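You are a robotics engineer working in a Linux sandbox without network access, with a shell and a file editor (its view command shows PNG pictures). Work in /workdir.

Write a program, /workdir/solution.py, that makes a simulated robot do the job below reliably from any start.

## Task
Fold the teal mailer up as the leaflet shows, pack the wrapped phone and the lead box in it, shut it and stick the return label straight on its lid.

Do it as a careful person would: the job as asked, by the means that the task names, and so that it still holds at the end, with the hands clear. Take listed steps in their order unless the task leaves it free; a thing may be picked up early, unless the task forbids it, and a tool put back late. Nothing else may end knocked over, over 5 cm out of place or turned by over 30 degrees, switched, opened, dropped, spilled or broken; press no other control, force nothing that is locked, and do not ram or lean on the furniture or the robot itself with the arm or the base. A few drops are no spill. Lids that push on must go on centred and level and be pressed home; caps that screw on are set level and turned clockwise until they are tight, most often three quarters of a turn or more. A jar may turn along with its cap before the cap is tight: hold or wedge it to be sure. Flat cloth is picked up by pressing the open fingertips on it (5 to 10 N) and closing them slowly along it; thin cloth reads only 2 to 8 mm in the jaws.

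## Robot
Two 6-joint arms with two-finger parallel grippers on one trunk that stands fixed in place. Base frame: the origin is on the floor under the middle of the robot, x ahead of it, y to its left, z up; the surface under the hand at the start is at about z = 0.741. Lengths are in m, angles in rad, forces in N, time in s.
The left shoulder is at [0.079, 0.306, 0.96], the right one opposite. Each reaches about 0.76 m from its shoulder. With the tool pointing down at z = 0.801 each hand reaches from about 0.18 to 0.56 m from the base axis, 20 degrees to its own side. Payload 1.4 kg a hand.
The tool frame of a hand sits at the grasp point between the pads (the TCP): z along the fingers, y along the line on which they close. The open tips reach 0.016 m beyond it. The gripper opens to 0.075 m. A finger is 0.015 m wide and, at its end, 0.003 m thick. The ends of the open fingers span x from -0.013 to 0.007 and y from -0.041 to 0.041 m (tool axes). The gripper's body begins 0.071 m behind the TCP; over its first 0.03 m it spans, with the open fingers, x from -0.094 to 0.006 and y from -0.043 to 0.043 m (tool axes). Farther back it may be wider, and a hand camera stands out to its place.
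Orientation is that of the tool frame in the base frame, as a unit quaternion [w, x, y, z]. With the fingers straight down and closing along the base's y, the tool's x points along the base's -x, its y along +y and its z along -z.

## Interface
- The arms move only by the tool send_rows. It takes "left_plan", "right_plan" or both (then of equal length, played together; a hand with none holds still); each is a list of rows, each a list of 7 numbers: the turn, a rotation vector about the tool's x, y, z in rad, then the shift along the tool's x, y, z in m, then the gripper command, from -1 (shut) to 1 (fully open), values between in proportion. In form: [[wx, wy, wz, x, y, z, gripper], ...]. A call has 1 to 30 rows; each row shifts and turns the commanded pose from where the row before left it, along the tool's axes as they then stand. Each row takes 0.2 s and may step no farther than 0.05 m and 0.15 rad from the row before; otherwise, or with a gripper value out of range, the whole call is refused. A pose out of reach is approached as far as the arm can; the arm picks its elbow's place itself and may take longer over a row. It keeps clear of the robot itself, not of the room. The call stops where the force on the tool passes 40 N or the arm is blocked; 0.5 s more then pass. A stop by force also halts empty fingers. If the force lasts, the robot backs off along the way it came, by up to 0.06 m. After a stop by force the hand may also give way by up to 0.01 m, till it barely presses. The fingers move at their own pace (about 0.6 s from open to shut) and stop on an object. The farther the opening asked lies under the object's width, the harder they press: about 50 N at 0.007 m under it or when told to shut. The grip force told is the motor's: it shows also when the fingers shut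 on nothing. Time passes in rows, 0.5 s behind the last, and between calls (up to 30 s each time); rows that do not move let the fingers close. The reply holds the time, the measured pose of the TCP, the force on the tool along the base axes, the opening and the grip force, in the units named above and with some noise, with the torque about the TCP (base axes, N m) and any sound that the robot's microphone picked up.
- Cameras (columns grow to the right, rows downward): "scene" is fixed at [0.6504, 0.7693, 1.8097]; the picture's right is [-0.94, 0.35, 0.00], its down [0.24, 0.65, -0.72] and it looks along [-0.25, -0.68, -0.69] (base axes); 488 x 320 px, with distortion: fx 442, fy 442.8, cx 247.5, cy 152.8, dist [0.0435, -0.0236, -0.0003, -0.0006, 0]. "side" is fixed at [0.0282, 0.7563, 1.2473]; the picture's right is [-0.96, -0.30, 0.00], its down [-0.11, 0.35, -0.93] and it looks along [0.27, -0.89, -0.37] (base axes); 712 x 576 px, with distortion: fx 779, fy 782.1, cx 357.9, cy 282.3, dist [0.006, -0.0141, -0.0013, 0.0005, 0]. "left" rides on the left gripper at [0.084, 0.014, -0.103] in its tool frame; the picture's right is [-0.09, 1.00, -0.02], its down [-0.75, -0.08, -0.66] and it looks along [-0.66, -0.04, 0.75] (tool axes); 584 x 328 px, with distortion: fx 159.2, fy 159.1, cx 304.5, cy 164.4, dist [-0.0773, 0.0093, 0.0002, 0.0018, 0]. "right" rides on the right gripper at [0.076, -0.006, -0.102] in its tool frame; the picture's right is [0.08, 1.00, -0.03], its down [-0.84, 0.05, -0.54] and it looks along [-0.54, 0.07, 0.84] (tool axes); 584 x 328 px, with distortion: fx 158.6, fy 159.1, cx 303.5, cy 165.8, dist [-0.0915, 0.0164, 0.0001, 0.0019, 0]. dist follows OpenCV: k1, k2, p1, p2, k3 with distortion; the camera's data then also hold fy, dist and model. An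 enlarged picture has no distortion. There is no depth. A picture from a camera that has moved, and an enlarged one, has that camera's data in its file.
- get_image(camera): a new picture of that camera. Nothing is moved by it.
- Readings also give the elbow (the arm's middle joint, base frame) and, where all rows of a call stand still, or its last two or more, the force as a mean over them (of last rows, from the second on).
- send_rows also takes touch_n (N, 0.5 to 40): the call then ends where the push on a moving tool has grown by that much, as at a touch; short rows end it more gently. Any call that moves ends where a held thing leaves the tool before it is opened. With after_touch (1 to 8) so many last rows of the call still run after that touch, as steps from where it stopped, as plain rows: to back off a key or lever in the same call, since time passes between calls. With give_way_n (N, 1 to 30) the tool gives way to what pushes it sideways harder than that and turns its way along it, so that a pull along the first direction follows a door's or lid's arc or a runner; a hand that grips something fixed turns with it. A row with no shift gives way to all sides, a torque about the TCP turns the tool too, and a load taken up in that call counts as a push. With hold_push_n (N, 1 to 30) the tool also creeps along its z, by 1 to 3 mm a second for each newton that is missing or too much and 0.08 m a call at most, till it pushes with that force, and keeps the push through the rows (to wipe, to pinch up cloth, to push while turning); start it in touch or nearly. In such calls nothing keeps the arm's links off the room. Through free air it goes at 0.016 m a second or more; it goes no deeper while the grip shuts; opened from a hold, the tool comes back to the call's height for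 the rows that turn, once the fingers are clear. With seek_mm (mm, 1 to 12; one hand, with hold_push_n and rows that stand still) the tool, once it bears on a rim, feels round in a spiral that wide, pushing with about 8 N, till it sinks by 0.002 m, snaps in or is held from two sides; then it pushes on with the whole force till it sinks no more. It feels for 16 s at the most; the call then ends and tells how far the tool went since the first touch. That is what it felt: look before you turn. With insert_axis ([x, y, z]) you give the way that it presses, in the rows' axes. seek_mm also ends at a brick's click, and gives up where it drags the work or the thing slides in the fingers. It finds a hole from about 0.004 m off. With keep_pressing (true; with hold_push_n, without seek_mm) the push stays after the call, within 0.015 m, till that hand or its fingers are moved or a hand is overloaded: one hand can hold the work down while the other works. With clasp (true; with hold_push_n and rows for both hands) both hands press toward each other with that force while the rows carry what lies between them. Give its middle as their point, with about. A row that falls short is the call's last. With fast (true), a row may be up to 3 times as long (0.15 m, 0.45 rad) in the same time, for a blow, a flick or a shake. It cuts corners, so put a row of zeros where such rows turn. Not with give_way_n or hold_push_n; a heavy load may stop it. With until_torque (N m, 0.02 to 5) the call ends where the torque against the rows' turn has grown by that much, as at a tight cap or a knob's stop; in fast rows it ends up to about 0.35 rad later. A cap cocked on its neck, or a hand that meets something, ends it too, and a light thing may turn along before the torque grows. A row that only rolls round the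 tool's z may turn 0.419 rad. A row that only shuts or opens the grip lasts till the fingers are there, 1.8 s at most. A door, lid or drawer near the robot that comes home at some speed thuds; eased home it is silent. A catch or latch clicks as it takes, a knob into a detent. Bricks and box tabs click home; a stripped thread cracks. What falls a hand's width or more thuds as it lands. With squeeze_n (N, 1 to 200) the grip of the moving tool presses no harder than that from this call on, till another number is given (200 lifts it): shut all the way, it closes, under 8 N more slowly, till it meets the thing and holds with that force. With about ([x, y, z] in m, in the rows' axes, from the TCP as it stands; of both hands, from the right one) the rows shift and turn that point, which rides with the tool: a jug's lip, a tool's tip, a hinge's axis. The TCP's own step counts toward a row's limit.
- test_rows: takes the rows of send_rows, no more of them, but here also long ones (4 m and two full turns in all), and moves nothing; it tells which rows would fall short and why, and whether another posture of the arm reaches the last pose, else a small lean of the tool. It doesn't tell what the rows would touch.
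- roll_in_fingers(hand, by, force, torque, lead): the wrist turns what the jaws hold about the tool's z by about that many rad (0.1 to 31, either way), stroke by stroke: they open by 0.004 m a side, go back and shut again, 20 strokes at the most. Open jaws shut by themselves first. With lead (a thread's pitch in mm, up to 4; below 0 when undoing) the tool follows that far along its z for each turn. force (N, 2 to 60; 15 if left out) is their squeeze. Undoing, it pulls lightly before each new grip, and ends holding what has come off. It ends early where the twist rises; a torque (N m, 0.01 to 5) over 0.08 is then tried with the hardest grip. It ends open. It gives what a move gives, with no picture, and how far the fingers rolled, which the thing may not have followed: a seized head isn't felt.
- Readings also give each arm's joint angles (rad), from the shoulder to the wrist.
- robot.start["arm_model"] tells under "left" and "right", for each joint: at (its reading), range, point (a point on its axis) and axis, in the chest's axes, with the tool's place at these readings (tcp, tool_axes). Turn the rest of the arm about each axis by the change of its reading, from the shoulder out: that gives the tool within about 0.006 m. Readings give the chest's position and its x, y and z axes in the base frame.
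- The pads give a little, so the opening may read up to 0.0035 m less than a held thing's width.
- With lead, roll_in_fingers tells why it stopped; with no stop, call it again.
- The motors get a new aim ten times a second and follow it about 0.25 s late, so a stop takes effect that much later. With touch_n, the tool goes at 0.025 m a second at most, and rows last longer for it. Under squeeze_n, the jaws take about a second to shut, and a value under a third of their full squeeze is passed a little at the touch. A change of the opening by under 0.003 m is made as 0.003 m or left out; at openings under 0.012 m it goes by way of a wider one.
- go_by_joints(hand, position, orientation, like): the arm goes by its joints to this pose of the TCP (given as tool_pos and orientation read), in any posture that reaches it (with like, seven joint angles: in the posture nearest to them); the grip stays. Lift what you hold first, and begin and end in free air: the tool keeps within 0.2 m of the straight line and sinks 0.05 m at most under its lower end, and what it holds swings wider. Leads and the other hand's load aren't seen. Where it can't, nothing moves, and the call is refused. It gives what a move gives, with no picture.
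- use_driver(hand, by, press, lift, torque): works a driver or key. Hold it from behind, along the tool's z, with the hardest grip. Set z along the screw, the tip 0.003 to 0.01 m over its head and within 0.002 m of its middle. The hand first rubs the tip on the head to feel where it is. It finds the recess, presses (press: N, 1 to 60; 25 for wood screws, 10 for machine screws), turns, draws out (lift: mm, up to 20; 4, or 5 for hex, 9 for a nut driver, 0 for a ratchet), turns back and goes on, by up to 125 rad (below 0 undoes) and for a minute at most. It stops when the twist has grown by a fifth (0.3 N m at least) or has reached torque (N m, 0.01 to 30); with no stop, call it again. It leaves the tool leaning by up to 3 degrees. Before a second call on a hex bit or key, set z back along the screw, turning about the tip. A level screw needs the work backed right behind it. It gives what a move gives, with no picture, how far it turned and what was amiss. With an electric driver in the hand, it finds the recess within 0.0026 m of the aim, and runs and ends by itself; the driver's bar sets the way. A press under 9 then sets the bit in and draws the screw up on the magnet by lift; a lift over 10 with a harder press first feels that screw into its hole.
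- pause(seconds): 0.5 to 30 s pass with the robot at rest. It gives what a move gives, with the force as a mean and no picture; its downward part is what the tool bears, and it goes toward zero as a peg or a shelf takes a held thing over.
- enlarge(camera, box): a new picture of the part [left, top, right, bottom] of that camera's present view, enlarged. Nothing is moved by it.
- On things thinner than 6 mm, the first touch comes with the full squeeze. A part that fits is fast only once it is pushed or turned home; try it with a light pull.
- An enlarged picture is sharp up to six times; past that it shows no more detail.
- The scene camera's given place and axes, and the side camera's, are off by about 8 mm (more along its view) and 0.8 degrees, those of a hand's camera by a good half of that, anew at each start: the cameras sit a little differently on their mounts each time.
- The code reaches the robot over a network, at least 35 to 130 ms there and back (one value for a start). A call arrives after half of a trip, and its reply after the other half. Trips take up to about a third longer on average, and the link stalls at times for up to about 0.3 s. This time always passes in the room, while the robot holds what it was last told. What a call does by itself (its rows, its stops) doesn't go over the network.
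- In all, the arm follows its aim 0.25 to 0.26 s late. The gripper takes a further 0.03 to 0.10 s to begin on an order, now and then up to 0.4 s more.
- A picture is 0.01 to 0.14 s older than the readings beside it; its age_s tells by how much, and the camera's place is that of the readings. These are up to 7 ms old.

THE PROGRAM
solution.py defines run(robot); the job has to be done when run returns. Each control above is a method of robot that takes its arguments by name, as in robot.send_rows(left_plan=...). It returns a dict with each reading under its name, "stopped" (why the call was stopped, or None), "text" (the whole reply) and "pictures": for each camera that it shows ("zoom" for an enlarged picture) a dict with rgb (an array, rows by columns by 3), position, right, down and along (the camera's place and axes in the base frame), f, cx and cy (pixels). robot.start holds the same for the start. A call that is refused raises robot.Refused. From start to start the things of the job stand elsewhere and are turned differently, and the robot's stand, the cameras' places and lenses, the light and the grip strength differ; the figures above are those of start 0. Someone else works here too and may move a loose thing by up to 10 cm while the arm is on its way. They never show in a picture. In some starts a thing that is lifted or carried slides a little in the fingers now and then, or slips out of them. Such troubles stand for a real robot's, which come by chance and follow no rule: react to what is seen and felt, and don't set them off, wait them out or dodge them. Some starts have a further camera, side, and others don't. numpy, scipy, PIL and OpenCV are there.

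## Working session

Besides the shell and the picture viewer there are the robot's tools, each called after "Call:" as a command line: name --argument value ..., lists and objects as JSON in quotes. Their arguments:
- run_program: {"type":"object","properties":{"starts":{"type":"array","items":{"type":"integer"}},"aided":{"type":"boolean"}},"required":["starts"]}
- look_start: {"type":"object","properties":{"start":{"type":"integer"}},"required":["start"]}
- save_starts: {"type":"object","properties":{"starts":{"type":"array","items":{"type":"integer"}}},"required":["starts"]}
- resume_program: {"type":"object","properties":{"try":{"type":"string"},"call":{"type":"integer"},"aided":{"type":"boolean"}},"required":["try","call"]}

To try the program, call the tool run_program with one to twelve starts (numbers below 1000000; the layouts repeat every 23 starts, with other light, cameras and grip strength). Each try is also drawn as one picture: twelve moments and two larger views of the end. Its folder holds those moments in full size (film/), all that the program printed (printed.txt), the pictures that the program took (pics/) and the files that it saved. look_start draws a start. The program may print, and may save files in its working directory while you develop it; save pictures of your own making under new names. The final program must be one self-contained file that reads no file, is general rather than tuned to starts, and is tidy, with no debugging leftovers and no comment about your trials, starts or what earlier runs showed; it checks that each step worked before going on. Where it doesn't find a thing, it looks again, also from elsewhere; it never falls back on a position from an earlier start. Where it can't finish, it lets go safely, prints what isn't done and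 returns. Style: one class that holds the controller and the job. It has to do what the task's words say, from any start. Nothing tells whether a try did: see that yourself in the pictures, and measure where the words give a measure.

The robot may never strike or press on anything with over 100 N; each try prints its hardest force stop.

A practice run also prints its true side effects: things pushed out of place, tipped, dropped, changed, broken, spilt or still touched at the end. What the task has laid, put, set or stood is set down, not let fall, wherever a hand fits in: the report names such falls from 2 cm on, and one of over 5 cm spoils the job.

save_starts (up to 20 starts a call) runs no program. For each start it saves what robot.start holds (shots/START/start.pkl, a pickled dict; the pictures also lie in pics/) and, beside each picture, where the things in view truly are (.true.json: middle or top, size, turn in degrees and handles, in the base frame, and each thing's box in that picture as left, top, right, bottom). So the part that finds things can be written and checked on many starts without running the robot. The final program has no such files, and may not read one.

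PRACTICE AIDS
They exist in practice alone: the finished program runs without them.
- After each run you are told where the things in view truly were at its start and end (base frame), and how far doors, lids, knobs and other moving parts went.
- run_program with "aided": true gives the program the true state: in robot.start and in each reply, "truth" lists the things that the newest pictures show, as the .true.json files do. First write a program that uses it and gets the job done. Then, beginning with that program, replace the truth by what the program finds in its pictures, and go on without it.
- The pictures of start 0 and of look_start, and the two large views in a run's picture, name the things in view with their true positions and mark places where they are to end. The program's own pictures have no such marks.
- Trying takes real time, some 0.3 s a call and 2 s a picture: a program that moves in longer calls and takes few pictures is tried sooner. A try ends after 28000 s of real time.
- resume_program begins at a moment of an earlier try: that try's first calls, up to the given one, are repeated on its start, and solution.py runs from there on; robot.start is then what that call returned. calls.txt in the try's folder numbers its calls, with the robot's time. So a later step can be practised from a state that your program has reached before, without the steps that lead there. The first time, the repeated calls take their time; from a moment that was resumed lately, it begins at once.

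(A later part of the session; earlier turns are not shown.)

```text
truly, at the end (base frame, m): teal mailer middle [0.42, 0.083, 0.74], turned -92.0 degrees; wrapped phone middle [0.424, 0.082, 0.75], turned -93.0 degrees; teal mailer inside top [0.424, 0.082, 0.741], turned -92.0 degrees; lead box middle [0.423, 0.086, 0.769], turned -93.0 degrees; return label middle [0.423, 0.06, 0.798], turned -90.0 degrees; teal mailer right wall top middle [0.417, -0.006, 0.799], turned to 88.9 degrees (shut 90.0, open 0.0); teal mailer left wall top middle [0.423, 0.171, 0.799], turned to 88.5 degrees (shut 90.0, open 0.0); teal mailer right front ear middle [0.385, -0.005, 0.768], turned to 89.5 degrees (shut 90.0, open 0.0); teal mailer left front ear middle [0.391, 0.172, 0.768], turned to 89.5 degrees (shut 90.0, open 0.0); teal mailer right outer wall middle [0.416, -0.008, 0.77], turned to 89.6 degrees (shut 90.0, open 0.0); teal mailer right lid wing middle [0.416, -0.001, 0.775], turned to 88.2 degrees (shut 90.0, open 0.0); teal mailer right inner wall middle [0.417, -0.004, 0.77], turned to 91.2 degrees (shut 90.0, open 0.0); teal mailer left outer wall middle [0.423, 0.174, 0.77], turned to 89.6 degrees (shut 90.0, open 0.0); teal mailer left lid wing middle [0.422, 0.166, 0.775], turned to 88.9 degrees (shut 90.0, open 0.0); teal mailer left inner wall middle [0.422, 0.169, 0.77], turned to 91.4 degrees (shut 90.0, open 0.0); teal mailer right back ear middle [0.448, -0.007, 0.768], turned to 89.5 degrees (shut 90.0, open 0.0)
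truly, parts that move: teal mailer right outer wall turns from 90 (shut) to 0 (open) degrees: -0 at the start, -0 to 90.4 on the way, 89.6 at the end; teal mailer right wall top turns from 90 (shut) to 0 (open) degrees: -0 at the start, -0 to 103.4 on the way, 88.9 at the end; teal mailer right inner wall turns from 90 (shut) to 0 (open) degrees: -0 at the start, -0 to 96.5 on the way, 91.2 at the end; teal mailer left back ear turns from 90 (shut) to 0 (open) degrees: 0 at the start, -20 to 148.4 on the way, 89.5 at the end; teal mailer right front ear turns from 90 (shut) to 0 (open) degrees: -0 at the start, -21.4 to 149.7 on the way, 89.5 at the end; teal mailer left lid wing turns from 90 (shut) to 0 (open) degrees: -0 at the start, -28.6 to 156.5 on the way, 88.9 at the end; teal mailer right back ear turns from 90 (shut) to 0 (open) degrees: -0 at the start, -9.1 to 151.4 on the way, 89.5 at the end; teal mailer left inner wall turns from 90 (shut) to 0 (open) degrees: 0 at the start, 0 to 107.2 on the way, 91.4 at the end
The mailer is folded, packed, shut and labelled.

start 306: the program ran to its end; ended at 1237 s after 709 calls; force stops 0; side effects: none; picture: runs/134_start306/film.png
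truly, at the start (base frame, m): teal mailer middle [0.333, 0.009, 0.749], turned -100.0 degrees; wrapped phone middle [0.435, 0.205, 0.758], turned -160.0 degrees; teal mailer inside top [0.336, 0.008, 0.75], turned -100.0 degrees; lead box middle [0.236, 0.217, 0.757], turned -21.0 degrees; return label middle [0.515, -0.289, 0.823], turned -116.0 degrees; teal mailer right outer wall middle [0.312, -0.109, 0.749], turned to -0.0 degrees (shut 90.0, open 0.0); teal mailer left front ear middle [0.27, 0.135, 0.749], turned to -0.0 degrees (shut 90.0, open 0.0); teal mailer left outer wall middle [0.353, 0.127, 0.749], turned to -0.0 degrees (shut 90.0, open 0.0); teal mailer right wall top middle [0.307, -0.14, 0.749], turned to -0.0 degrees (shut 90.0, open 0.0); teal mailer left wall top middle [0.359, 0.158, 0.749], turned to -0.0 degrees (shut 90.0, open 0.0); teal mailer left inner wall middle [0.364, 0.188, 0.749], turned to 0.0 degrees (shut 90.0, open 0.0); teal mailer right inner wall middle [0.301, -0.171, 0.749], turned to -0.0 degrees (shut 90.0, open 0.0); teal mailer right back ear middle [0.395, -0.117, 0.749], turned to 0.0 degrees (shut 90.0, open 0.0); teal mailer right front ear middle [0.231, -0.088, 0.749], turned to -0.0 degrees (shut 90.0, open 0.0); teal mailer front wall middle [0.249, 0.023, 0.749], turned to -0.0 degrees (shut 90.0, open 0.0); teal mailer left back ear middle [0.434, 0.106, 0.749], turned to 0.0 degrees (shut 90.0, open 0.0)
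truly, at the end (base frame, m): teal mailer middle [0.437, 0.1, 0.749], turned -90.0 degrees; wrapped phone middle [0.447, 0.1, 0.758], turned -89.0 degrees; teal mailer inside top [0.441, 0.1, 0.75], turned -90.0 degrees; lead box middle [0.445, 0.1, 0.776], turned -90.0 degrees; return label middle [0.437, 0.079, 0.806], turned -90.0 degrees; teal mailer left wall top middle [0.436, 0.189, 0.807], turned to 89.1 degrees (shut 90.0, open 0.0); teal mailer right wall top middle [0.437, 0.012, 0.807], turned to 87.9 degrees (shut 90.0, open 0.0); teal mailer left front ear middle [0.404, 0.189, 0.776], turned to 89.5 degrees (shut 90.0, open 0.0); teal mailer right front ear middle [0.406, 0.011, 0.776], turned to 89.5 degrees (shut 90.0, open 0.0); teal mailer left outer wall middle [0.436, 0.191, 0.778], turned to 89.6 degrees (shut 90.0, open 0.0); teal mailer left lid wing middle [0.436, 0.183, 0.783], turned to 90.0 degrees (shut 90.0, open 0.0); teal mailer left inner wall middle [0.436, 0.186, 0.778], turned to 90.8 degrees (shut 90.0, open 0.0); teal mailer right outer wall middle [0.437, 0.009, 0.778], turned to 89.6 degrees (shut 90.0, open 0.0); teal mailer right lid wing middle [0.437, 0.018, 0.783], turned to 91.1 degrees (shut 90.0, open 0.0); teal mailer right inner wall middle [0.437, 0.014, 0.778], turned to 92.0 degrees (shut 90.0, open 0.0); teal mailer left back ear middle [0.467, 0.189, 0.776], turned to 89.5 degrees (shut 90.0, open 0.0)
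truly, parts that move: teal mailer right outer wall turns from 90 (shut) to 0 (open) degrees: -0 at the start, -0 to 90.4 on the way, 89.6 at the end; teal mailer left front ear turns from 90 (shut) to 0 (open) degrees: -0 at the start, -3.2 to 153.9 on the way, 89.5 at the end; teal mailer left outer wall turns from 90 (shut) to 0 (open) degrees: -0 at the start, -0 to 90.4 on the way, 89.6 at the end; teal mailer right wall top turns from 90 (shut) to 0 (open) degrees: -0 at the start, -0 to 102.2 on the way, 87.9 at the end; teal mailer left wall top turns from 90 (shut) to 0 (open) degrees: -0 at the start, -0 to 102.8 on the way, 89.1 at the end; teal mailer left inner wall turns from 90 (shut) to 0 (open) degrees: 0 at the start, 0 to 106.3 on the way, 90.8 at the end; teal mailer right inner wall turns from 90 (shut) to 0 (open) degrees: -0 at the start, -0 to 107.7 on the way, 92 at the end; teal mailer right back ear turns from 90 (shut) to 0 (open) degrees: 0 at the start, -7.8 to 149.3 on the way, 89.5 at the end
The mailer is folded, packed, shut and labelled.

start 307: the program ran to its end; ended at 1169 s after 702 calls; force stops 0; side effects: none; picture: runs/134_start307/film.png
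truly, at the start (base frame, m): teal mailer middle [0.427, 0.056, 0.742], turned -88.0 degrees; wrapped phone middle [0.575, 0.261, 0.75], turned -164.0 degrees; teal mailer inside top [0.431, 0.056, 0.743], turned -88.0 degrees; lead box middle [0.397, 0.365, 0.751], turned -67.0 degrees; return label middle [0.566, -0.202, 0.816], turned -99.0 degrees; teal mailer right front ear middle [0.348, -0.06, 0.742], turned to -0.0 degrees (shut 90.0, open 0.0); teal mailer front wall middle [0.343, 0.053, 0.742], turned to 0.0 degrees (shut 90.0, open 0.0); teal mailer left front ear middle [0.34, 0.166, 0.742], turned to -0.0 degrees (shut 90.0, open 0.0); teal mailer left inner wall middle [0.421, 0.238, 0.742], turned to 0.0 degrees (shut 90.0, open 0.0); teal mailer left wall top middle [0.422, 0.207, 0.742], turned to 0.0 degrees (shut 90.0, open 0.0); teal mailer right outer wall middle [0.432, -0.064, 0.742], turned to -0.0 degrees (shut 90.0, open 0.0); teal mailer left outer wall middle [0.423, 0.176, 0.742], turned to -0.0 degrees (shut 90.0, open 0.0); teal mailer right wall top middle [0.433, -0.095, 0.742], turned to 0.0 degrees (shut 90.0, open 0.0); teal mailer right inner wall middle [0.434, -0.126, 0.742], turned to 0.0 degrees (shut 90.0, open 0.0); teal mailer left back ear middle [0.507, 0.172, 0.742], turned to 0.0 degrees (shut 90.0, open 0.0); teal mailer right back ear middle [0.515, -0.054, 0.742], turned to 0.0 degrees (shut 90.0, open 0.0)
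truly, at the end (base frame, m): teal mailer middle [0.422, 0.11, 0.742], turned -91.0 degrees; wrapped phone middle [0.425, 0.104, 0.752], turned -91.0 degrees; teal mailer inside top [0.426, 0.11, 0.743], turned -91.0 degrees; lead box middle [0.423, 0.104, 0.77], turned -91.0 degrees; return label middle [0.424, 0.089, 0.799], turned -90.0 degrees; teal mailer right wall top middle [0.421, 0.021, 0.8], turned to 88.3 degrees (shut 90.0, open 0.0); teal mailer left wall top middle [0.423, 0.198, 0.8], turned to 90.5 degrees (shut 90.0, open 0.0); teal mailer right front ear middle [0.389, 0.021, 0.77], turned to 89.5 degrees (shut 90.0, open 0.0); teal mailer left front ear middle [0.391, 0.199, 0.77], turned to 89.5 degrees (shut 90.0, open 0.0); teal mailer right outer wall middle [0.421, 0.019, 0.771], turned to 89.6 degrees (shut 90.0, open 0.0); teal mailer right lid wing middle [0.421, 0.027, 0.776], turned to 88.5 degrees (shut 90.0, open 0.0); teal mailer right inner wall middle [0.421, 0.024, 0.772], turned to 91.4 degrees (shut 90.0, open 0.0); teal mailer left outer wall middle [0.423, 0.201, 0.771], turned to 89.6 degrees (shut 90.0, open 0.0); teal mailer left lid wing middle [0.422, 0.193, 0.776], turned to 88.6 degrees (shut 90.0, open 0.0); teal mailer left inner wall middle [0.423, 0.196, 0.772], turned to 89.6 degrees (shut 90.0, open 0.0); teal mailer right back ear middle [0.452, 0.021, 0.769], turned to 89.5 degrees (shut 90.0, open 0.0)
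truly, parts that move: teal mailer right front ear turns from 90 (shut) to 0 (open) degrees: -0 at the start, -13.7 to 148.8 on the way, 89.5 at the end; teal mailer front wall turns from 90 (shut) to 0 (open) degrees: 0 at the start, 0 to 144.5 on the way, 89.4 at the end; teal mailer left front ear turns from 90 (shut) to 0 (open) degrees: -0 at the start, -13.7 to 155 on the way, 89.5 at the end; teal mailer left inner wall turns from 90 (shut) to 0 (open) degrees: 0 at the start, 0 to 107.3 on the way, 89.6 at the end; teal mailer left wall top turns from 90 (shut) to 0 (open) degrees: 0 at the start, 0 to 103 on the way, 90.5 at the end; teal mailer right outer wall turns from 90 (shut) to 0 (open) degrees: -0 at the start, -0 to 90.4 on the way, 89.6 at the end; teal mailer left outer wall turns from 90 (shut) to 0 (open) degrees: -0 at the start, -0 to 90.4 on the way, 89.6 at the end; teal mailer right wall top turns from 90 (shut) to 0 (open) degrees: 0 at the start, 0 to 103.5 on the way, 88.3 at the end
The mailer is folded, packed, shut and labelled.

start 308: the program ran to its end; ended at 1260 s after 774 calls; force stops 0; side effects: none; picture: runs/134_start308/film.png
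truly, at the start (base frame, m): teal mailer middle [0.28, -0.035, 0.745], turned -114.0 degrees; wrapped phone middle [0.454, 0.212, 0.752], turned -122.0 degrees; teal mailer inside top [0.284, -0.037, 0.746], turned -114.0 degrees; lead box middle [0.306, 0.288, 0.754], turned -31.0 degrees; return label middle [0.339, -0.304, 0.819], turned -105.0 degrees; teal mailer back wall middle [0.358, -0.07, 0.745], turned to -0.0 degrees (shut 90.0, open 0.0); teal mailer left inner wall middle [0.354, 0.131, 0.745], turned to 0.0 degrees (shut 90.0, open 0.0); teal mailer right back ear middle [0.31, -0.173, 0.745], turned to 0.0 degrees (shut 90.0, open 0.0); teal mailer left wall top middle [0.342, 0.103, 0.745], turned to 0.0 degrees (shut 90.0, open 0.0); teal mailer right outer wall middle [0.231, -0.145, 0.745], turned to -0.0 degrees (shut 90.0, open 0.0); teal mailer lid middle [0.434, -0.104, 0.745], turned to -0.0 degrees (shut 90.0, open 0.0); teal mailer left outer wall middle [0.329, 0.074, 0.745], turned to -0.0 degrees (shut 90.0, open 0.0); teal mailer right wall top middle [0.218, -0.174, 0.745], turned to 0.0 degrees (shut 90.0, open 0.0); teal mailer left front ear middle [0.25, 0.102, 0.745], turned to -0.0 degrees (shut 90.0, open 0.0); teal mailer right lid wing middle [0.393, -0.2, 0.745], turned to 0.0 degrees (shut 90.0, open 0.0); teal mailer front wall middle [0.203, -0.001, 0.745], turned to 0.0 degrees (shut 90.0, open 0.0)
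truly, at the end (base frame, m): teal mailer middle [0.438, 0.104, 0.745], turned -97.0 degrees; wrapped phone middle [0.447, 0.107, 0.754], turned -97.0 degrees; teal mailer inside top [0.442, 0.103, 0.746], turned -97.0 degrees; lead box middle [0.444, 0.105, 0.772], turned -96.0 degrees; return label middle [0.438, 0.082, 0.802], turned -97.0 degrees; teal mailer right wall top middle [0.428, 0.016, 0.803], turned to 88.2 degrees (shut 90.0, open 0.0); teal mailer left wall top middle [0.448, 0.192, 0.803], turned to 89.1 degrees (shut 90.0, open 0.0); teal mailer left front ear middle [0.417, 0.195, 0.772], turned to 89.5 degrees (shut 90.0, open 0.0); teal mailer right front ear middle [0.397, 0.019, 0.772], turned to 89.5 degrees (shut 90.0, open 0.0); teal mailer left outer wall middle [0.449, 0.194, 0.774], turned to 89.6 degrees (shut 90.0, open 0.0); teal mailer right outer wall middle [0.428, 0.013, 0.774], turned to 89.6 degrees (shut 90.0, open 0.0); teal mailer left lid wing middle [0.447, 0.186, 0.779], turned to 89.6 degrees (shut 90.0, open 0.0); teal mailer left inner wall middle [0.448, 0.189, 0.774], turned to 90.8 degrees (shut 90.0, open 0.0); teal mailer right inner wall middle [0.428, 0.018, 0.774], turned to 91.7 degrees (shut 90.0, open 0.0); teal mailer right lid wing middle [0.429, 0.024, 0.779], turned to 95.1 degrees (shut 90.0, open 0.0); teal mailer right back ear middle [0.459, 0.012, 0.772], turned to 89.5 degrees (shut 90.0, open 0.0)
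truly, parts that move: teal mailer back wall turns from 90 (shut) to 0 (open) degrees: -0 at the start, -0 to 148 on the way, 90.7 at the end; teal mailer left inner wall turns from 90 (shut) to 0 (open) degrees: 0 at the start, 0 to 106.1 on the way, 90.8 at the end; teal mailer right back ear turns from 90 (shut) to 0 (open) degrees: 0 at the start, -6.7 to 151.8 on the way, 89.5 at the end; teal mailer left wall top turns from 90 (shut) to 0 (open) degrees: 0 at the start, 0 to 105.1 on the way, 89.1 at the end; teal mailer right outer wall turns from 90 (shut) to 0 (open) degrees: -0 at the start, -0 to 90.4 on the way, 89.6 at the end; teal mailer lid turns from 90 (shut) to 0 (open) degrees: -0 at the start, -8.2 to 91.5 on the way, 91.5 at the end; teal mailer left outer wall turns from 90 (shut) to 0 (open) degrees: -0 at the start, -0 to 90.4 on the way, 89.6 at the end; teal mailer right wall top turns from 90 (shut) to 0 (open) degrees: 0 at the start, 0 to 100.9 on the way, 88.2 at the end
The mailer is folded, packed, shut and labelled.

start 309: the program ran to its end; ended at 1228 s after 752 calls; force stops 0; side effects: none; picture: runs/134_start309/film.png
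truly, at the start (base frame, m): teal mailer middle [0.239, -0.046, 0.75], turned -109.0 degrees; wrapped phone middle [0.479, 0.112, 0.757], turned 96.0 degrees; teal mailer inside top [0.243, -0.047, 0.751], turned -109.0 degrees; lead box middle [0.39, 0.148, 0.759], turned -112.0 degrees; return label middle [0.481, -0.386, 0.824], turned -92.0 degrees; teal mailer right lid wing middle [0.366, -0.2, 0.75], turned to 0.0 degrees (shut 90.0, open 0.0); teal mailer right back ear middle [0.281, -0.18, 0.75], turned to 0.0 degrees (shut 90.0, open 0.0); teal mailer lid middle [0.399, -0.101, 0.75], turned to -0.0 degrees (shut 90.0, open 0.0); teal mailer right outer wall middle [0.2, -0.159, 0.75], turned to -0.0 degrees (shut 90.0, open 0.0); teal mailer right wall top middle [0.189, -0.188, 0.75], turned to 0.0 degrees (shut 90.0, open 0.0); teal mailer back wall middle [0.32, -0.074, 0.75], turned to -0.0 degrees (shut 90.0, open 0.0); teal mailer right inner wall middle [0.179, -0.218, 0.75], turned to 0.0 degrees (shut 90.0, open 0.0); teal mailer tuck flap middle [0.475, -0.128, 0.75], turned to -0.0 degrees (shut 90.0, open 0.0); label feeder middle [0.519, -0.388, 0.786], turned -92.0 degrees; teal mailer left lid wing middle [0.435, -0.004, 0.75], turned to 0.0 degrees (shut 90.0, open 0.0); teal mailer left back ear middle [0.355, 0.033, 0.75], turned to 0.0 degrees (shut 90.0, open 0.0)
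truly, at the end (base frame, m): teal mailer middle [0.415, 0.073, 0.749], turned -90.0 degrees; wrapped phone middle [0.421, 0.074, 0.759], turned 89.0 degrees; teal mailer inside top [0.419, 0.073, 0.75], turned -90.0 degrees; lead box middle [0.419, 0.074, 0.778], turned -91.0 degrees; return label middle [0.417, 0.052, 0.807], turned -90.0 degrees; teal mailer right wall top middle [0.415, -0.016, 0.808], turned to 88.5 degrees (shut 90.0, open 0.0); teal mailer left wall top middle [0.414, 0.161, 0.808], turned to 89.5 degrees (shut 90.0, open 0.0); teal mailer right front ear middle [0.383, -0.016, 0.777], turned to 89.5 degrees (shut 90.0, open 0.0); teal mailer left front ear middle [0.383, 0.161, 0.777], turned to 89.5 degrees (shut 90.0, open 0.0); teal mailer right outer wall middle [0.415, -0.018, 0.779], turned to 89.6 degrees (shut 90.0, open 0.0); teal mailer right lid wing middle [0.415, -0.01, 0.784], turned to 88.6 degrees (shut 90.0, open 0.0); teal mailer left outer wall middle [0.414, 0.164, 0.779], turned to 89.6 degrees (shut 90.0, open 0.0); teal mailer right inner wall middle [0.415, -0.013, 0.779], turned to 91.3 degrees (shut 90.0, open 0.0); teal mailer left lid wing middle [0.414, 0.155, 0.784], turned to 89.5 degrees (shut 90.0, open 0.0); teal mailer left inner wall middle [0.414, 0.159, 0.779], turned to 90.5 degrees (shut 90.0, open 0.0); teal mailer right back ear middle [0.446, -0.016, 0.777], turned to 89.5 degrees (shut 90.0, open 0.0)
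truly, parts that move: teal mailer right lid wing turns from 90 (shut) to 0 (open) degrees: 0 at the start, -4 to 156 on the way, 88.6 at the end; teal mailer right back ear turns from 90 (shut) to 0 (open) degrees: 0 at the start, -9.8 to 152.3 on the way, 89.5 at the end; teal mailer lid turns from 90 (shut) to 0 (open) degrees: -0 at the start, -9.8 to 91.5 on the way, 91.5 at the end; teal mailer right outer wall turns from 90 (shut) to 0 (open) degrees: -0 at the start, -0 to 90.4 on the way, 89.6 at the end; teal mailer right wall top turns from 90 (shut) to 0 (open) degrees: 0 at the start, 0 to 101.9 on the way, 88.5 at the end; teal mailer back wall turns from 90 (shut) to 0 (open) degrees: -0 at the start, -0 to 150.9 on the way, 90.7 at the end; teal mailer right inner wall turns from 90 (shut) to 0 (open) degrees: 0 at the start, 0 to 106.5 on the way, 91.3 at the end; teal mailer tuck flap turns from 90 (shut) to 0 (open) degrees: -0 at the start, -10.1 to 116.8 on the way, 88 at the end
The mailer is folded, packed, shut and labelled.

start 310: the program ran to its end; ended at 1255 s after 710 calls; force stops 0; side effects: none; picture: runs/134_start310/film.png
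truly, at the start (base frame, m): teal mailer middle [0.351, 0.054, 0.739], turned -125.0 degrees; wrapped phone middle [0.531, 0.224, 0.747], turned -98.0 degrees; teal mailer inside top [0.354, 0.052, 0.74], turned -125.0 degrees; lead box middle [0.294, 0.258, 0.748], turned -169.0 degrees; return label middle [0.525, -0.25, 0.812], turned -115.0 degrees; teal mailer left front ear middle [0.347, 0.195, 0.739], turned to -0.0 degrees (shut 90.0, open 0.0); teal mailer left outer wall middle [0.42, 0.153, 0.739], turned to -0.0 degrees (shut 90.0, open 0.0); teal mailer right wall top middle [0.264, -0.069, 0.739], turned to -0.0 degrees (shut 90.0, open 0.0); teal mailer left wall top middle [0.438, 0.178, 0.739], turned to -0.0 degrees (shut 90.0, open 0.0); teal mailer right outer wall middle [0.282, -0.044, 0.739], turned to -0.0 degrees (shut 90.0, open 0.0); teal mailer right inner wall middle [0.246, -0.095, 0.739], turned to -0.0 degrees (shut 90.0, open 0.0); teal mailer front wall middle [0.281, 0.103, 0.739], turned to -0.0 degrees (shut 90.0, open 0.0); teal mailer left inner wall middle [0.455, 0.204, 0.739], turned to -0.0 degrees (shut 90.0, open 0.0); teal mailer right front ear middle [0.218, 0.01, 0.739], turned to -0.0 degrees (shut 90.0, open 0.0); teal mailer right back ear middle [0.354, -0.086, 0.738], turned to 0.0 degrees (shut 90.0, open 0.0); teal mailer left back ear middle [0.484, 0.099, 0.738], turned to 0.0 degrees (shut 90.0, open 0.0)
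truly, at the end (base frame, m): teal mailer middle [0.419, 0.104, 0.738], turned -94.0 degrees; wrapped phone middle [0.428, 0.108, 0.748], turned -94.0 degrees; teal mailer inside top [0.423, 0.104, 0.739], turned -94.0 degrees; lead box middle [0.424, 0.111, 0.767], turned -95.0 degrees; return label middle [0.417, 0.084, 0.796], turned -94.0 degrees; teal mailer right wall top middle [0.412, 0.015, 0.796], turned to 89.0 degrees (shut 90.0, open 0.0); teal mailer left wall top middle [0.425, 0.192, 0.796], turned to 89.7 degrees (shut 90.0, open 0.0); teal mailer right front ear middle [0.381, 0.018, 0.766], turned to 89.5 degrees (shut 90.0, open 0.0); teal mailer left front ear middle [0.393, 0.194, 0.766], turned to 89.5 degrees (shut 90.0, open 0.0); teal mailer right outer wall middle [0.412, 0.013, 0.768], turned to 89.6 degrees (shut 90.0, open 0.0); teal mailer left outer wall middle [0.425, 0.195, 0.768], turned to 89.6 degrees (shut 90.0, open 0.0); teal mailer right lid wing middle [0.412, 0.021, 0.773], turned to 88.2 degrees (shut 90.0, open 0.0); teal mailer left lid wing middle [0.424, 0.187, 0.773], turned to 89.1 degrees (shut 90.0, open 0.0); teal mailer right inner wall middle [0.413, 0.018, 0.768], turned to 91.0 degrees (shut 90.0, open 0.0); teal mailer left inner wall middle [0.425, 0.19, 0.768], turned to 90.3 degrees (shut 90.0, open 0.0); teal mailer right back ear middle [0.443, 0.013, 0.765], turned to 89.5 degrees (shut 90.0, open 0.0)
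truly, parts that move: teal mailer left front ear turns from 90 (shut) to 0 (open) degrees: -0 at the start, -10.3 to 156.1 on the way, 89.5 at the end; teal mailer left outer wall turns from 90 (shut) to 0 (open) degrees: -0 at the start, -0 to 90.5 on the way, 89.6 at the end; teal mailer right wall top turns from 90 (shut) to 0 (open) degrees: -0 at the start, -0 to 102.4 on the way, 89 at the end; teal mailer left wall top turns from 90 (shut) to 0 (open) degrees: -0 at the start, -0 to 102.1 on the way, 89.7 at the end; teal mailer right outer wall turns from 90 (shut) to 0 (open) degrees: -0 at the start, -0 to 90.4 on the way, 89.6 at the end; teal mailer right inner wall turns from 90 (shut) to 0 (open) degrees: -0 at the start, -0 to 109 on the way, 91 at the end; teal mailer front wall turns from 90 (shut) to 0 (open) degrees: -0 at the start, -0 to 142.8 on the way, 89.4 at the end; teal mailer left inner wall turns from 90 (shut) to 0 (open) degrees: -0 at the start, -0 to 106.2 on the way, 90.3 at the end
The mailer is folded, packed, shut and labelled.

start 311: the program ran to its end; ended at 1245 s after 786 calls; force stops 0; side effects: none; picture: runs/134_start311/film.png
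truly, at the start (base frame, m): teal mailer middle [0.407, -0.17, 0.747], turned -101.0 degrees; wrapped phone middle [0.289, 0.092, 0.755], turned 88.0 degrees; teal mailer inside top [0.411, -0.171, 0.748], turned -101.0 degrees; lead box middle [0.562, 0.126, 0.756], turned -24.0 degrees; return label middle [0.534, -0.435, 0.821], turned -103.0 degrees; teal mailer right front ear middle [0.304, -0.265, 0.747], turned to -0.0 degrees (shut 90.0, open 0.0); teal mailer right outer wall middle [0.385, -0.288, 0.747], turned to -0.0 degrees (shut 90.0, open 0.0); teal mailer right wall top middle [0.379, -0.319, 0.747], turned to 0.0 degrees (shut 90.0, open 0.0); teal mailer right inner wall middle [0.373, -0.349, 0.747], turned to 0.0 degrees (shut 90.0, open 0.0); teal mailer front wall middle [0.324, -0.154, 0.747], turned to 0.0 degrees (shut 90.0, open 0.0); teal mailer right back ear middle [0.468, -0.297, 0.747], turned to 0.0 degrees (shut 90.0, open 0.0); teal mailer back wall middle [0.491, -0.186, 0.747], turned to -0.0 degrees (shut 90.0, open 0.0); teal mailer left front ear middle [0.347, -0.043, 0.747], turned to -0.0 degrees (shut 90.0, open 0.0); green wide plug middle [0.345, -0.523, 0.751], turned 112.0 degrees; teal mailer left outer wall middle [0.43, -0.052, 0.747], turned to -0.0 degrees (shut 90.0, open 0.0); teal mailer right lid wing middle [0.555, -0.305, 0.747], turned to 0.0 degrees (shut 90.0, open 0.0)
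truly, at the end (base frame, m): teal mailer middle [0.427, 0.069, 0.747], turned -91.0 degrees; wrapped phone middle [0.43, 0.071, 0.757], turned 90.0 degrees; teal mailer inside top [0.431, 0.069, 0.748], turned -91.0 degrees; lead box middle [0.426, 0.07, 0.775], turned -93.0 degrees; return label middle [0.431, 0.055, 0.805], turned -89.0 degrees; teal mailer left wall top middle [0.428, 0.157, 0.805], turned to 89.2 degrees (shut 90.0, open 0.0); teal mailer right wall top middle [0.426, -0.02, 0.805], turned to 88.2 degrees (shut 90.0, open 0.0); teal mailer left front ear middle [0.397, 0.158, 0.775], turned to 89.5 degrees (shut 90.0, open 0.0); teal mailer right front ear middle [0.394, -0.02, 0.775], turned to 89.5 degrees (shut 90.0, open 0.0); teal mailer left outer wall middle [0.428, 0.16, 0.776], turned to 89.6 degrees (shut 90.0, open 0.0); teal mailer right outer wall middle [0.426, -0.022, 0.776], turned to 89.6 degrees (shut 90.0, open 0.0); teal mailer left lid wing middle [0.428, 0.152, 0.781], turned to 88.8 degrees (shut 90.0, open 0.0); teal mailer left inner wall middle [0.428, 0.155, 0.777], turned to 90.7 degrees (shut 90.0, open 0.0); teal mailer right lid wing middle [0.425, -0.014, 0.781], turned to 89.2 degrees (shut 90.0, open 0.0); teal mailer right inner wall middle [0.426, -0.018, 0.777], turned to 91.7 degrees (shut 90.0, open 0.0); teal mailer left back ear middle [0.459, 0.157, 0.774], turned to 89.5 degrees (shut 90.0, open 0.0)
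truly, parts that move: teal mailer right front ear turns from 90 (shut) to 0 (open) degrees: -0 at the start, -21 to 151.1 on the way, 89.5 at the end; teal mailer right outer wall turns from 90 (shut) to 0 (open) degrees: -0 at the start, -0 to 90.4 on the way, 89.6 at the end; teal mailer right wall top turns from 90 (shut) to 0 (open) degrees: 0 at the start, 0 to 101.4 on the way, 88.2 at the end; teal mailer right inner wall turns from 90 (shut) to 0 (open) degrees: 0 at the start, 0 to 106.6 on the way, 91.7 at the end; teal mailer front wall turns from 90 (shut) to 0 (open) degrees: 0 at the start, 0 to 146.9 on the way, 89.7 at the end; teal mailer right back ear turns from 90 (shut) to 0 (open) degrees: 0 at the start, -9.1 to 151.9 on the way, 89.5 at the end; teal mailer back wall turns from 90 (shut) to 0 (open) degrees: -0 at the start, -0 to 150.8 on the way, 90.7 at the end; teal mailer left front ear turns from 90 (shut) to 0 (open) degrees: -0 at the start, -21 to 151.4 on the way, 89.5 at the end
The mailer is folded, packed, shut and labelled.
```

```bash
cd /workdir; ls; ls runs 2>/dev/null | tail -5; cat dev/E; cat dev/P; cat dev/T; cat dev/M
```

```text
dev
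keep
pics
runs
shots
solution.py
src
start0
view
134_start307
134_start308
134_start309
134_start310
134_start311
#!/usr/bin/env python3
# montage of the last pictures of each try of a batch: dev/E run offset
import sys,glob,cv2,numpy as np
tiles=[]
for d in sorted(glob.glob('/workdir/runs/%s_start*'%sys.argv[1])):
    fs=sorted(glob.glob(d+'/pics/*_zoom.png'),key=lambda f:int(f.split('/')[-1].split('_')[0]))
    im=cv2.resize(cv2.imread(fs[-int(sys.argv[2])])[::-1,::-1],(500,280))
    im=np.uint8(np.clip(im*(200/np.percentile(im,99)),0,255))
    cv2.putText(im,d.split('start')[1],(5,22),0,.7,(0,0,255),2); tiles.append(im)
tiles+=[0*tiles[0]]*(-len(tiles)%3)
cv2.imwrite('/workdir/view/%s.png'%sys.argv[3],np.vstack([np.hstack(tiles[k:k+3]) for k in range(0,len(tiles),3)]))
#!/usr/bin/env python3
# P run_dir out cols width n1 n2 ...: montage of pics/N_zoom.png (turned over)
import sys,glob,cv2,numpy as np
d,out,cols,w=sys.argv[1],sys.argv[2],int(sys.argv[3]),int(sys.argv[4]);tiles=[]
for n in sys.argv[5:]:
    dd=d
    if ':' in n: s,n=n.split(':');dd=d+'_start'+s
    im=cv2.resize(cv2.imread('/workdir/runs/%s/pics/%03d_zoom.png'%(dd,int(n)))[::-1,::-1],(w,int(w*.56)))
    im=np.uint8(np.clip(im*(230/np.percentile(im,99.5)),0,255))
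    cv2.putText(im,n,(5,22),0,.7,(0,0,255),2); tiles.append(im)
tiles+=[0*tiles[0]]*(-len(tiles)%cols)
cv2.imwrite('/workdir/view/%s.png'%out,np.vstack([np.hstack(tiles[k:k+cols]) for k in range(0,len(tiles),cols)]))
#!/bin/bash
# run python from stdin with off.py loaded
rm -f /workdir/view/a.png; cd /workdir/src; (echo "from off import *"; cat) > /workdir/src/tmp0.py; python3 tmp0.py
#!/usr/bin/env python3
# M run cols width n1 n2 ...: montage of the s*.png nearest before the given calls
import sys,glob,cv2,numpy as np
run,cols,w=sys.argv[1],int(sys.argv[2]),int(sys.argv[3]);fs=[]
for a in sys.argv[4:]:
    r=run
    if ':' in a: s,a=a.split(':');r=run+'_start'+s+'/'
    al=sorted(glob.glob(f'/workdir/runs/{r}*/s[0-9]*.png'.replace('/*/','/') if r.endswith('/') else f'/workdir/runs/{r}*/s[0-9]*.png'))
    fs.append([f for f in al if int(f[-8:-4])<=int(a)][-1])
h=int(w*.75);M=np.zeros(((len(fs)+cols-1)//cols*h,min(cols,len(fs))*w,3),np.uint8)
for k,f in enumerate(fs):
    i=cv2.imread(f);s=min(w/i.shape[1],h/i.shape[0]);i=cv2.resize(i,(int(i.shape[1]*s),int(i.shape[0]*s)),interpolation=cv2.INTER_AREA)
    for c,t in (((0,0,0),3),((0,255,255),1)): cv2.putText(i,f.split('start')[1].split('/')[0]+':'+f[-8:-4].lstrip('0'),(3,14),0,.45,c,t)
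    M[k//cols*h:k//cols*h+i.shape[0],k%cols*w:k%cols*w+i.shape[1]]=i
cv2.imwrite('/workdir/view/a.png',M)
```

```bash
cd /workdir; cat src/d_things.py
```

```text
    # ------------------------------------------------------------ loose things

    def spot(self, views, thing, around, half):
        """Poses of whatever looks like a thing's top, in a square around a point at that height."""
        steps = np.arange(-half, half + 1.0)
        grid = np.dstack([*np.meshgrid(steps, steps), np.zeros((len(steps),) * 2)]) + around
        rgb = np.max([self.sample(view.rgb, self.project(view, grid), 0) for view in views], axis=0)
        rgb = cv2.GaussianBlur(rgb, (0, 0), 0.7)
        mask = cv2.morphologyEx(thing.mark(rgb), cv2.MORPH_OPEN, np.ones((3, 3), np.uint8))
        found = []
        for contour in cv2.findContours(mask, cv2.RETR_LIST, cv2.CHAIN_APPROX_SIMPLE)[0]:
            middle, size, angle = cv2.minAreaRect(contour)
            misfit = (abs(np.sort(size)[::-1] - thing.mark_size) / np.sqrt(thing.mark_size)).max()
            if misfit < 1.7 and -cv2.contourArea(contour, True) > 0.55 * np.prod(size):
                place = around + np.r_[np.subtract(middle, half), 0]
                found.append((misfit, pose(place, rz(angle + 90 * (size[1] > size[0])))))
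        return [top for _, top in sorted(found, key=lambda pair: pair[0])]

    def survey(self, hand, things, rejected=()):
        """Look from one place after another till each thing has shown twice at a spot that is not a rejected one."""
        sightings = {thing: [] for thing in things}
        for looker, (x, y, height, out, back, roll) in product((hand, OTHER[hand]), LOOKOUTS):
            sign, table, height = SIDE[looker], self.box[2, 3] - CARD, height + things[0].size[2]
            axes = rz(-90) @ ry(sign * out) @ rx(back) @ rz(sign * roll) @ DOWN
            self.fly(looker, Aim(pose((x, -sign * y, table + height), axes), 0), height)
            views = [self.view(looker, corner=corner) for corner in product((-1, 1), repeat=2)]
            for thing, before in list(sightings.items()):
                found = self.spot(views, thing, np.array([500, -sign * 230, table + thing.size[2]]), 340)
                found = [top for top in found if all(norm((top - old)[:2, 3]) > 25 for old in rejected)]
                again = [top for top in found if any(norm((top - old)[:2, 3]) < 14 for old in before)]
                before += found
                if again:
                    self.places[thing] = again[0]
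                    del sightings[thing]
            if not sightings:
                return
        raise Unfinished("the " + " and the ".join(thing.name for thing in sightings) + " could not be found")

    def check_place(self, hand, thing):
        """Look closely at where a thing was; its shift since then, or None if it is gone."""
        old = self.places[thing]
        view = self.view(hand, apply(old, lattice((-100, -80, 0), (100, 80, 0), 100)))
        found = self.spot([view], thing, old[:3, 3], 150)
        if not found:
            return None
        turn = wrap(heading(found[0]) - heading(old), 180)
        self.places[thing] = pose(found[0][:3, 3], rz(heading(old) + turn))
        return norm((found[0] - old)[:2, 3]) + abs(turn)

    def plan_grasp(self, thing, goal):
        """The best way to carry a thing: its cost, the hand's pose against the thing, and the thing's last pose."""
        top, options = self.places[thing], []
        other = LEAD_BOX if thing is PHONE else PHONE
        for flip, pitch, tilt in product((0, 180), (0, -15, 15, -30, 30), (0, -10, 10)):
            grasp = pose((0, 0, 5 + abs(tilt) / 3 - thing.size[2]), rz(flip) @ rx(180 + tilt) @ ry(pitch))
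            cost = self.shortfall("left", top @ grasp) + abs(pitch) / 30 + abs(tilt) / 5
            if cost < 12:
                for end in (goal, goal @ pose(axes=rz(180))):
                    turn = abs(heading(inv(top) @ end))
                    options.append((cost + self.shortfall("left", end @ grasp) + turn / 200, grasp, end))
        shifted = [(cost + abs(shift) / 20, pose((shift, 0, 0)) @ grasp, end)
                   for cost, grasp, end in options for shift in (0, -15, 15, -28, 28)]
        bulks = [self.bulk(Aim(top @ grasp, thing.size[1] + 17)) for _, grasp, _ in shifted]
        cramped = [max(0, 8 - clearance(bulk, self.places[other], other.size)) for bulk in bulks]
        return min([(cost + tight / 2, *rest) for (cost, *rest), tight in zip(shifted, cramped)],
                   key=lambda option: option[0], default=(np.inf, None, None))

    def slide_into_reach(self, thing):
        """Slide a thing that lies too far or too near to be grasped, with the fingertips on its top."""
        top = self.places[thing]
        away = (top[:3, 3] - self.arms["left"].points[0]) * (1, 1, 0)
        bearing = np.degrees(np.arctan2(away[1], away[0]))
        spots = [pose(top[:3, 3], rz(bearing - 90) @ rx(lean) @ rz(roll) @ DOWN)
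                 for roll, lean in product((-90, 0, 90), (*range(20, 60, 5), 0, -20, -40))]
        spot = min(spots, key=lambda frame: round(sum(self.shortfall("left", raised(frame, w)) for w in (0, 30))))
        shift = pose((70, 0, 0) if norm(away) < 300 else -away / norm(away) * np.clip(norm(away) - 470, 50, 130))
        self.fly("left", Aim(raised(spot, 25), 0), 70)
        self.move("left", spot, Aim(spot, 0, (0, 0, -7)), Aim(shift @ spot, 0, (0, 0, -7)), shift @ spot,
                  raised(shift @ spot, 60), speed=50)
        self.survey("left", [thing])

    def holds(self, thing):
        return abs(self.opening("left") - thing.size[1]) < 11

    def approach(self, thing, goal):
        """Bring the open hand just over a thing; where to grasp, and the hand's pose against the goal, or None."""
        hand, hidden = "left", False
        for _ in range(5):
            top = self.places[thing]
            _, grasp, end = self.plan_grasp(thing, goal)
            if grasp is None:
                self.slide_into_reach(thing)
                continue
            self.fly(hand, Aim(top @ grasp @ pose((10, 0, -70)), OPEN), 110)
            shift = self.check_place(hand, thing)
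            if shift is None and not hidden:
                self.survey(hand, [thing])
                hidden = norm((top - self.places[thing])[:2, 3]) < 14
            elif shift is None or shift < 20:
                spot = self.places[thing] @ grasp
                self.move(hand, Aim(raised(spot, 30), thing.size[1] + 17))
                self.settle(hand, 2)
                shift = self.check_place(hand, thing)
                self.note('last look', thing.name, shift)
                if shift is None or shift < 20:
                    return spot, inv(goal) @ end @ grasp
        return None

    def pick_up(self, thing, goal):
        """Lift a thing just clear of the other one; the hand's pose against the thing at its goal, or None."""
        hand, plan = "left", self.approach(thing, goal)
        if plan is None:
            return None
        spot, hold = plan
        self.move(hand, spot, speed=50)
        self.squeeze(hand, thing.squeeze, thing.size[1] - 18)
        self.wait(0.5)
        self.note('grasp', thing.name, self.opening(hand))
        if self.holds(thing):
            self.arms[hand].source = spot
            self.move(hand, raised(spot, LOW_CARRY), speed=120)
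        if self.holds(thing):
            return hold
        self.open_and_find(thing)
        return None

    def open_and_find(self, thing):
        """Open and lift the left hand, and see where a thing lies now."""
        self.release("left", OPEN)
        spot = raised(self.arms["left"].goal, max(0, self.box[2, 3] + 90 - self.arms["left"].goal[2, 3]))
        self.move("left", spot, spot @ pose((15, 0, 0)))
        if self.check_place("left", thing) is None:
            self.survey("left", [thing])

    def bring(self, thing, spot, height=LOW_CARRY):
        """Take the held thing over a place of the hand; False, with the thing found anew, if it has slipped out."""
        self.move("left", *[raised(frame, self.box[2, 3] + height + 5 - frame[2, 3])
                            for frame in (self.arms["left"].goal, spot)], speed=120)
        self.settle("left", 2)
        if self.holds(thing):
            return True
        self.open_and_find(thing)
        return False

    def set_down(self, thing, goal, hold, slant=np.eye(4)):
        """Lower the held thing to its goal, let it go, and see where it lies."""
        hand = "left"
        self.move(hand, goal @ hold, speed=60)
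        self.where(hand)
        self.release(hand, min(OPEN, max(self.opening(hand), PHONE.size[1]) + 8))
        self.move(hand, raised(goal @ hold, 20), raised(slant @ goal @ hold, 80), speed=80)
        self.places[thing] = pose(goal[:3, 3], rz(heading(goal)))
        self.open_and_find(thing)

    def carry(self, thing, goal):
        """Move a thing to another place on the table."""
        hold = self.pick_up(thing, goal)
        if hold is not None and self.bring(thing, goal @ hold):
            self.set_down(thing, goal, hold)

    def put_in(self, thing, level):
        """Lay a thing on a level in the mailer: turned beside it, and front edge first to keep clear of the lid."""
        _, width, height = thing.size
        goal = self.box @ pose((0, PACKED - width / 2, level + 1), rx(13)) @ pose((0, width / 2, height))
        beside, slant = (self.box @ pose((u, -28, 0)) @ inv(self.box) for u in (-250, 0))
        if thing is LEAD_BOX and self.trial('askew'): goal = self.box @ pose((12, -16, 0)) @ inv(self.box) @ goal; slant = np.eye(4)  # dev
        if thing is PHONE and self.trial('askewp'): goal = self.box @ pose((-13, -4, 0)) @ inv(self.box) @ goal  # dev
        hold = self.pick_up(thing, goal)
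        if hold is None:
            return
        source = self.arms["left"].source @ inv(hold)
        for offset, height in ((beside, LOW_CARRY), (slant, HIGH_CARRY)):
            if not self.bring(thing, offset @ goal @ hold, height):
                return
            if self.has_moved("right"):
                if self.bring(thing, source @ hold, height):
                    self.set_down(thing, source, hold)
                return
        self.set_down(thing, goal, hold, slant)

    def nudge(self, thing):
        """Slide a thing that lies too near a wall of the mailer to its place, with the fingertips on its top."""
        def pad(place, above=0, push=(0, 0, 0)):
            return Aim(self.box @ pose(place + (0, 6, above), axes), 0, self.box[:3, :3] @ push)

        start, axes = (inv(self.box) @ self.places[thing])[:3, 3], ry(-20) @ rx(20) @ rz(-90) @ DOWN
        end, down = np.array([0, PACKED, start[2]]), np.array([0, 0, -4])
        self.fly("left", pad(start - (0, 15, 0), 45), 90)
        self.settle("left")
        self.watch("right")
        self.peek('nudge', thing.name)
        self.move("left", pad(start, 2), pad(start, 0, down), pad(end, 0, down + 3 * (end - start) / norm(end - start)),
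                  pad(end), pad(end, 12), speed=30)
        self.peek('nudged', 'wrapped phone', thing.name)
        self.move("left", self.at("left", 0, -22, 90, 0, 13, 90))
        self.open_and_find(thing)

    def clear_away(self, left):
        """Set the phone and the lead box down beyond a line on the left."""
        self.survey("left", [PHONE, LEAD_BOX])
        front = np.clip(self.box[0, 3] - 70, 310, 420)
        spots = lattice((front, left + 75, self.box[2, 3] - CARD), (front + 100, left + 175, self.box[2, 3] - CARD), 20)
        for _ in range(7):
            plans = []
            for thing, other in ((PHONE, LEAD_BOX), (LEAD_BOX, PHONE)):
                top = self.places[thing]
                if footprint(top, thing.size)[:, 1].min() < left - 10 or top[0, 3] > 560:
                    goals = [pose(spot + (0, 0, thing.size[2]), rz(90)) for spot in spots]
                    taken = np.vstack([footprint(self.places[other], other.size), self.outline()])
                    goal = min(goals, key=lambda goal: 20 * max(0, 35 - clearance(taken, goal, thing.size))
                               + goal[1, 3] + abs(goal[0, 3] - front - 100 * (thing is PHONE)) / 2)
                    plans.append((self.plan_grasp(thing, goal)[0] + top[0, 3] / 200, thing, goal))
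            if not plans:
                return
            self.carry(*min(plans, key=lambda plan: plan[0])[1:])
            self.things()
        raise Unfinished("the phone and the lead box could not be moved off the blank")
```

```bash
cd /workdir; dev/E 134 4 a; dev/E 134 1 b; ls runs/134_start304; cat runs/134_start304/printed.txt; tail -80 runs/134_start304/calls.txt | cut -c1-150; ls runs/134_start304/pics | tail -5
```

```text
calls.txt
film
film.png
pics
printed.txt
solution.py
Stopped: the wrapped phone could not be found. Not done: pack the phone and the lead box, fold the lid's wings and tuck flap, shut the lid, stick on the return label, check the parcel.
513 838.7 s enlarge
514 838.8 s enlarge
515 838.8 s enlarge
516 838.9 s enlarge
517 841.7 s send_rows
518 841.8 s enlarge
519 841.9 s enlarge
520 841.9 s enlarge
521 842.1 s enlarge
522 843.2 s send_rows
523 847.0 s send_rows
524 847.1 s enlarge
525 847.2 s enlarge
526 847.3 s enlarge
527 847.4 s enlarge
528 848.5 s send_rows
529 852.6 s send_rows
530 852.6 s enlarge
531 852.8 s enlarge
532 852.9 s enlarge
533 852.9 s enlarge
534 854.1 s send_rows
535 856.1 s send_rows
536 856.2 s enlarge
537 856.3 s enlarge
538 856.4 s enlarge
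539 856.5 s enlarge
540 857.6 s send_rows
541 861.9 s send_rows
542 862.0 s enlarge
543 862.0 s enlarge
544 862.1 s enlarge
545 862.2 s enlarge
546 863.4 s send_rows
547 865.4 s send_rows
548 865.5 s enlarge
549 865.6 s enlarge
550 865.7 s enlarge
551 865.8 s enlarge
552 867.0 s send_rows
553 869.0 s send_rows
554 869.0 s enlarge
555 869.1 s enlarge
556 869.4 s enlarge
557 869.5 s enlarge
558 870.6 s send_rows
559 873.9 s send_rows
560 873.9 s enlarge
561 874.0 s enlarge
562 874.1 s enlarge
563 874.2 s enlarge
564 877.0 s send_rows
565 877.1 s enlarge
566 877.2 s enlarge
567 877.3 s enlarge
568 877.4 s enlarge
569 878.5 s send_rows
570 882.4 s send_rows
571 882.4 s enlarge
572 882.5 s enlarge
573 882.6 s enlarge
574 882.7 s enlarge
575 883.9 s send_rows
576 887.9 s send_rows
577 888.0 s enlarge
578 888.0 s enlarge
579 888.1 s enlarge
580 888.2 s enlarge
581 889.4 s send_rows
582 891.4 s send_rows
583 891.5 s enlarge
584 891.6 s enlarge
585 891.7 s enlarge
586 891.8 s enlarge
587 893.0 s send_rows
588 894.2 s send_rows
589 895.2 s send_rows
590 896.4 s send_rows
591 900.6 s send_rows
592 904.4 s send_rows
638_zoom.png
639_zoom.json
639_zoom.png
640_zoom.json
640_zoom.png
```

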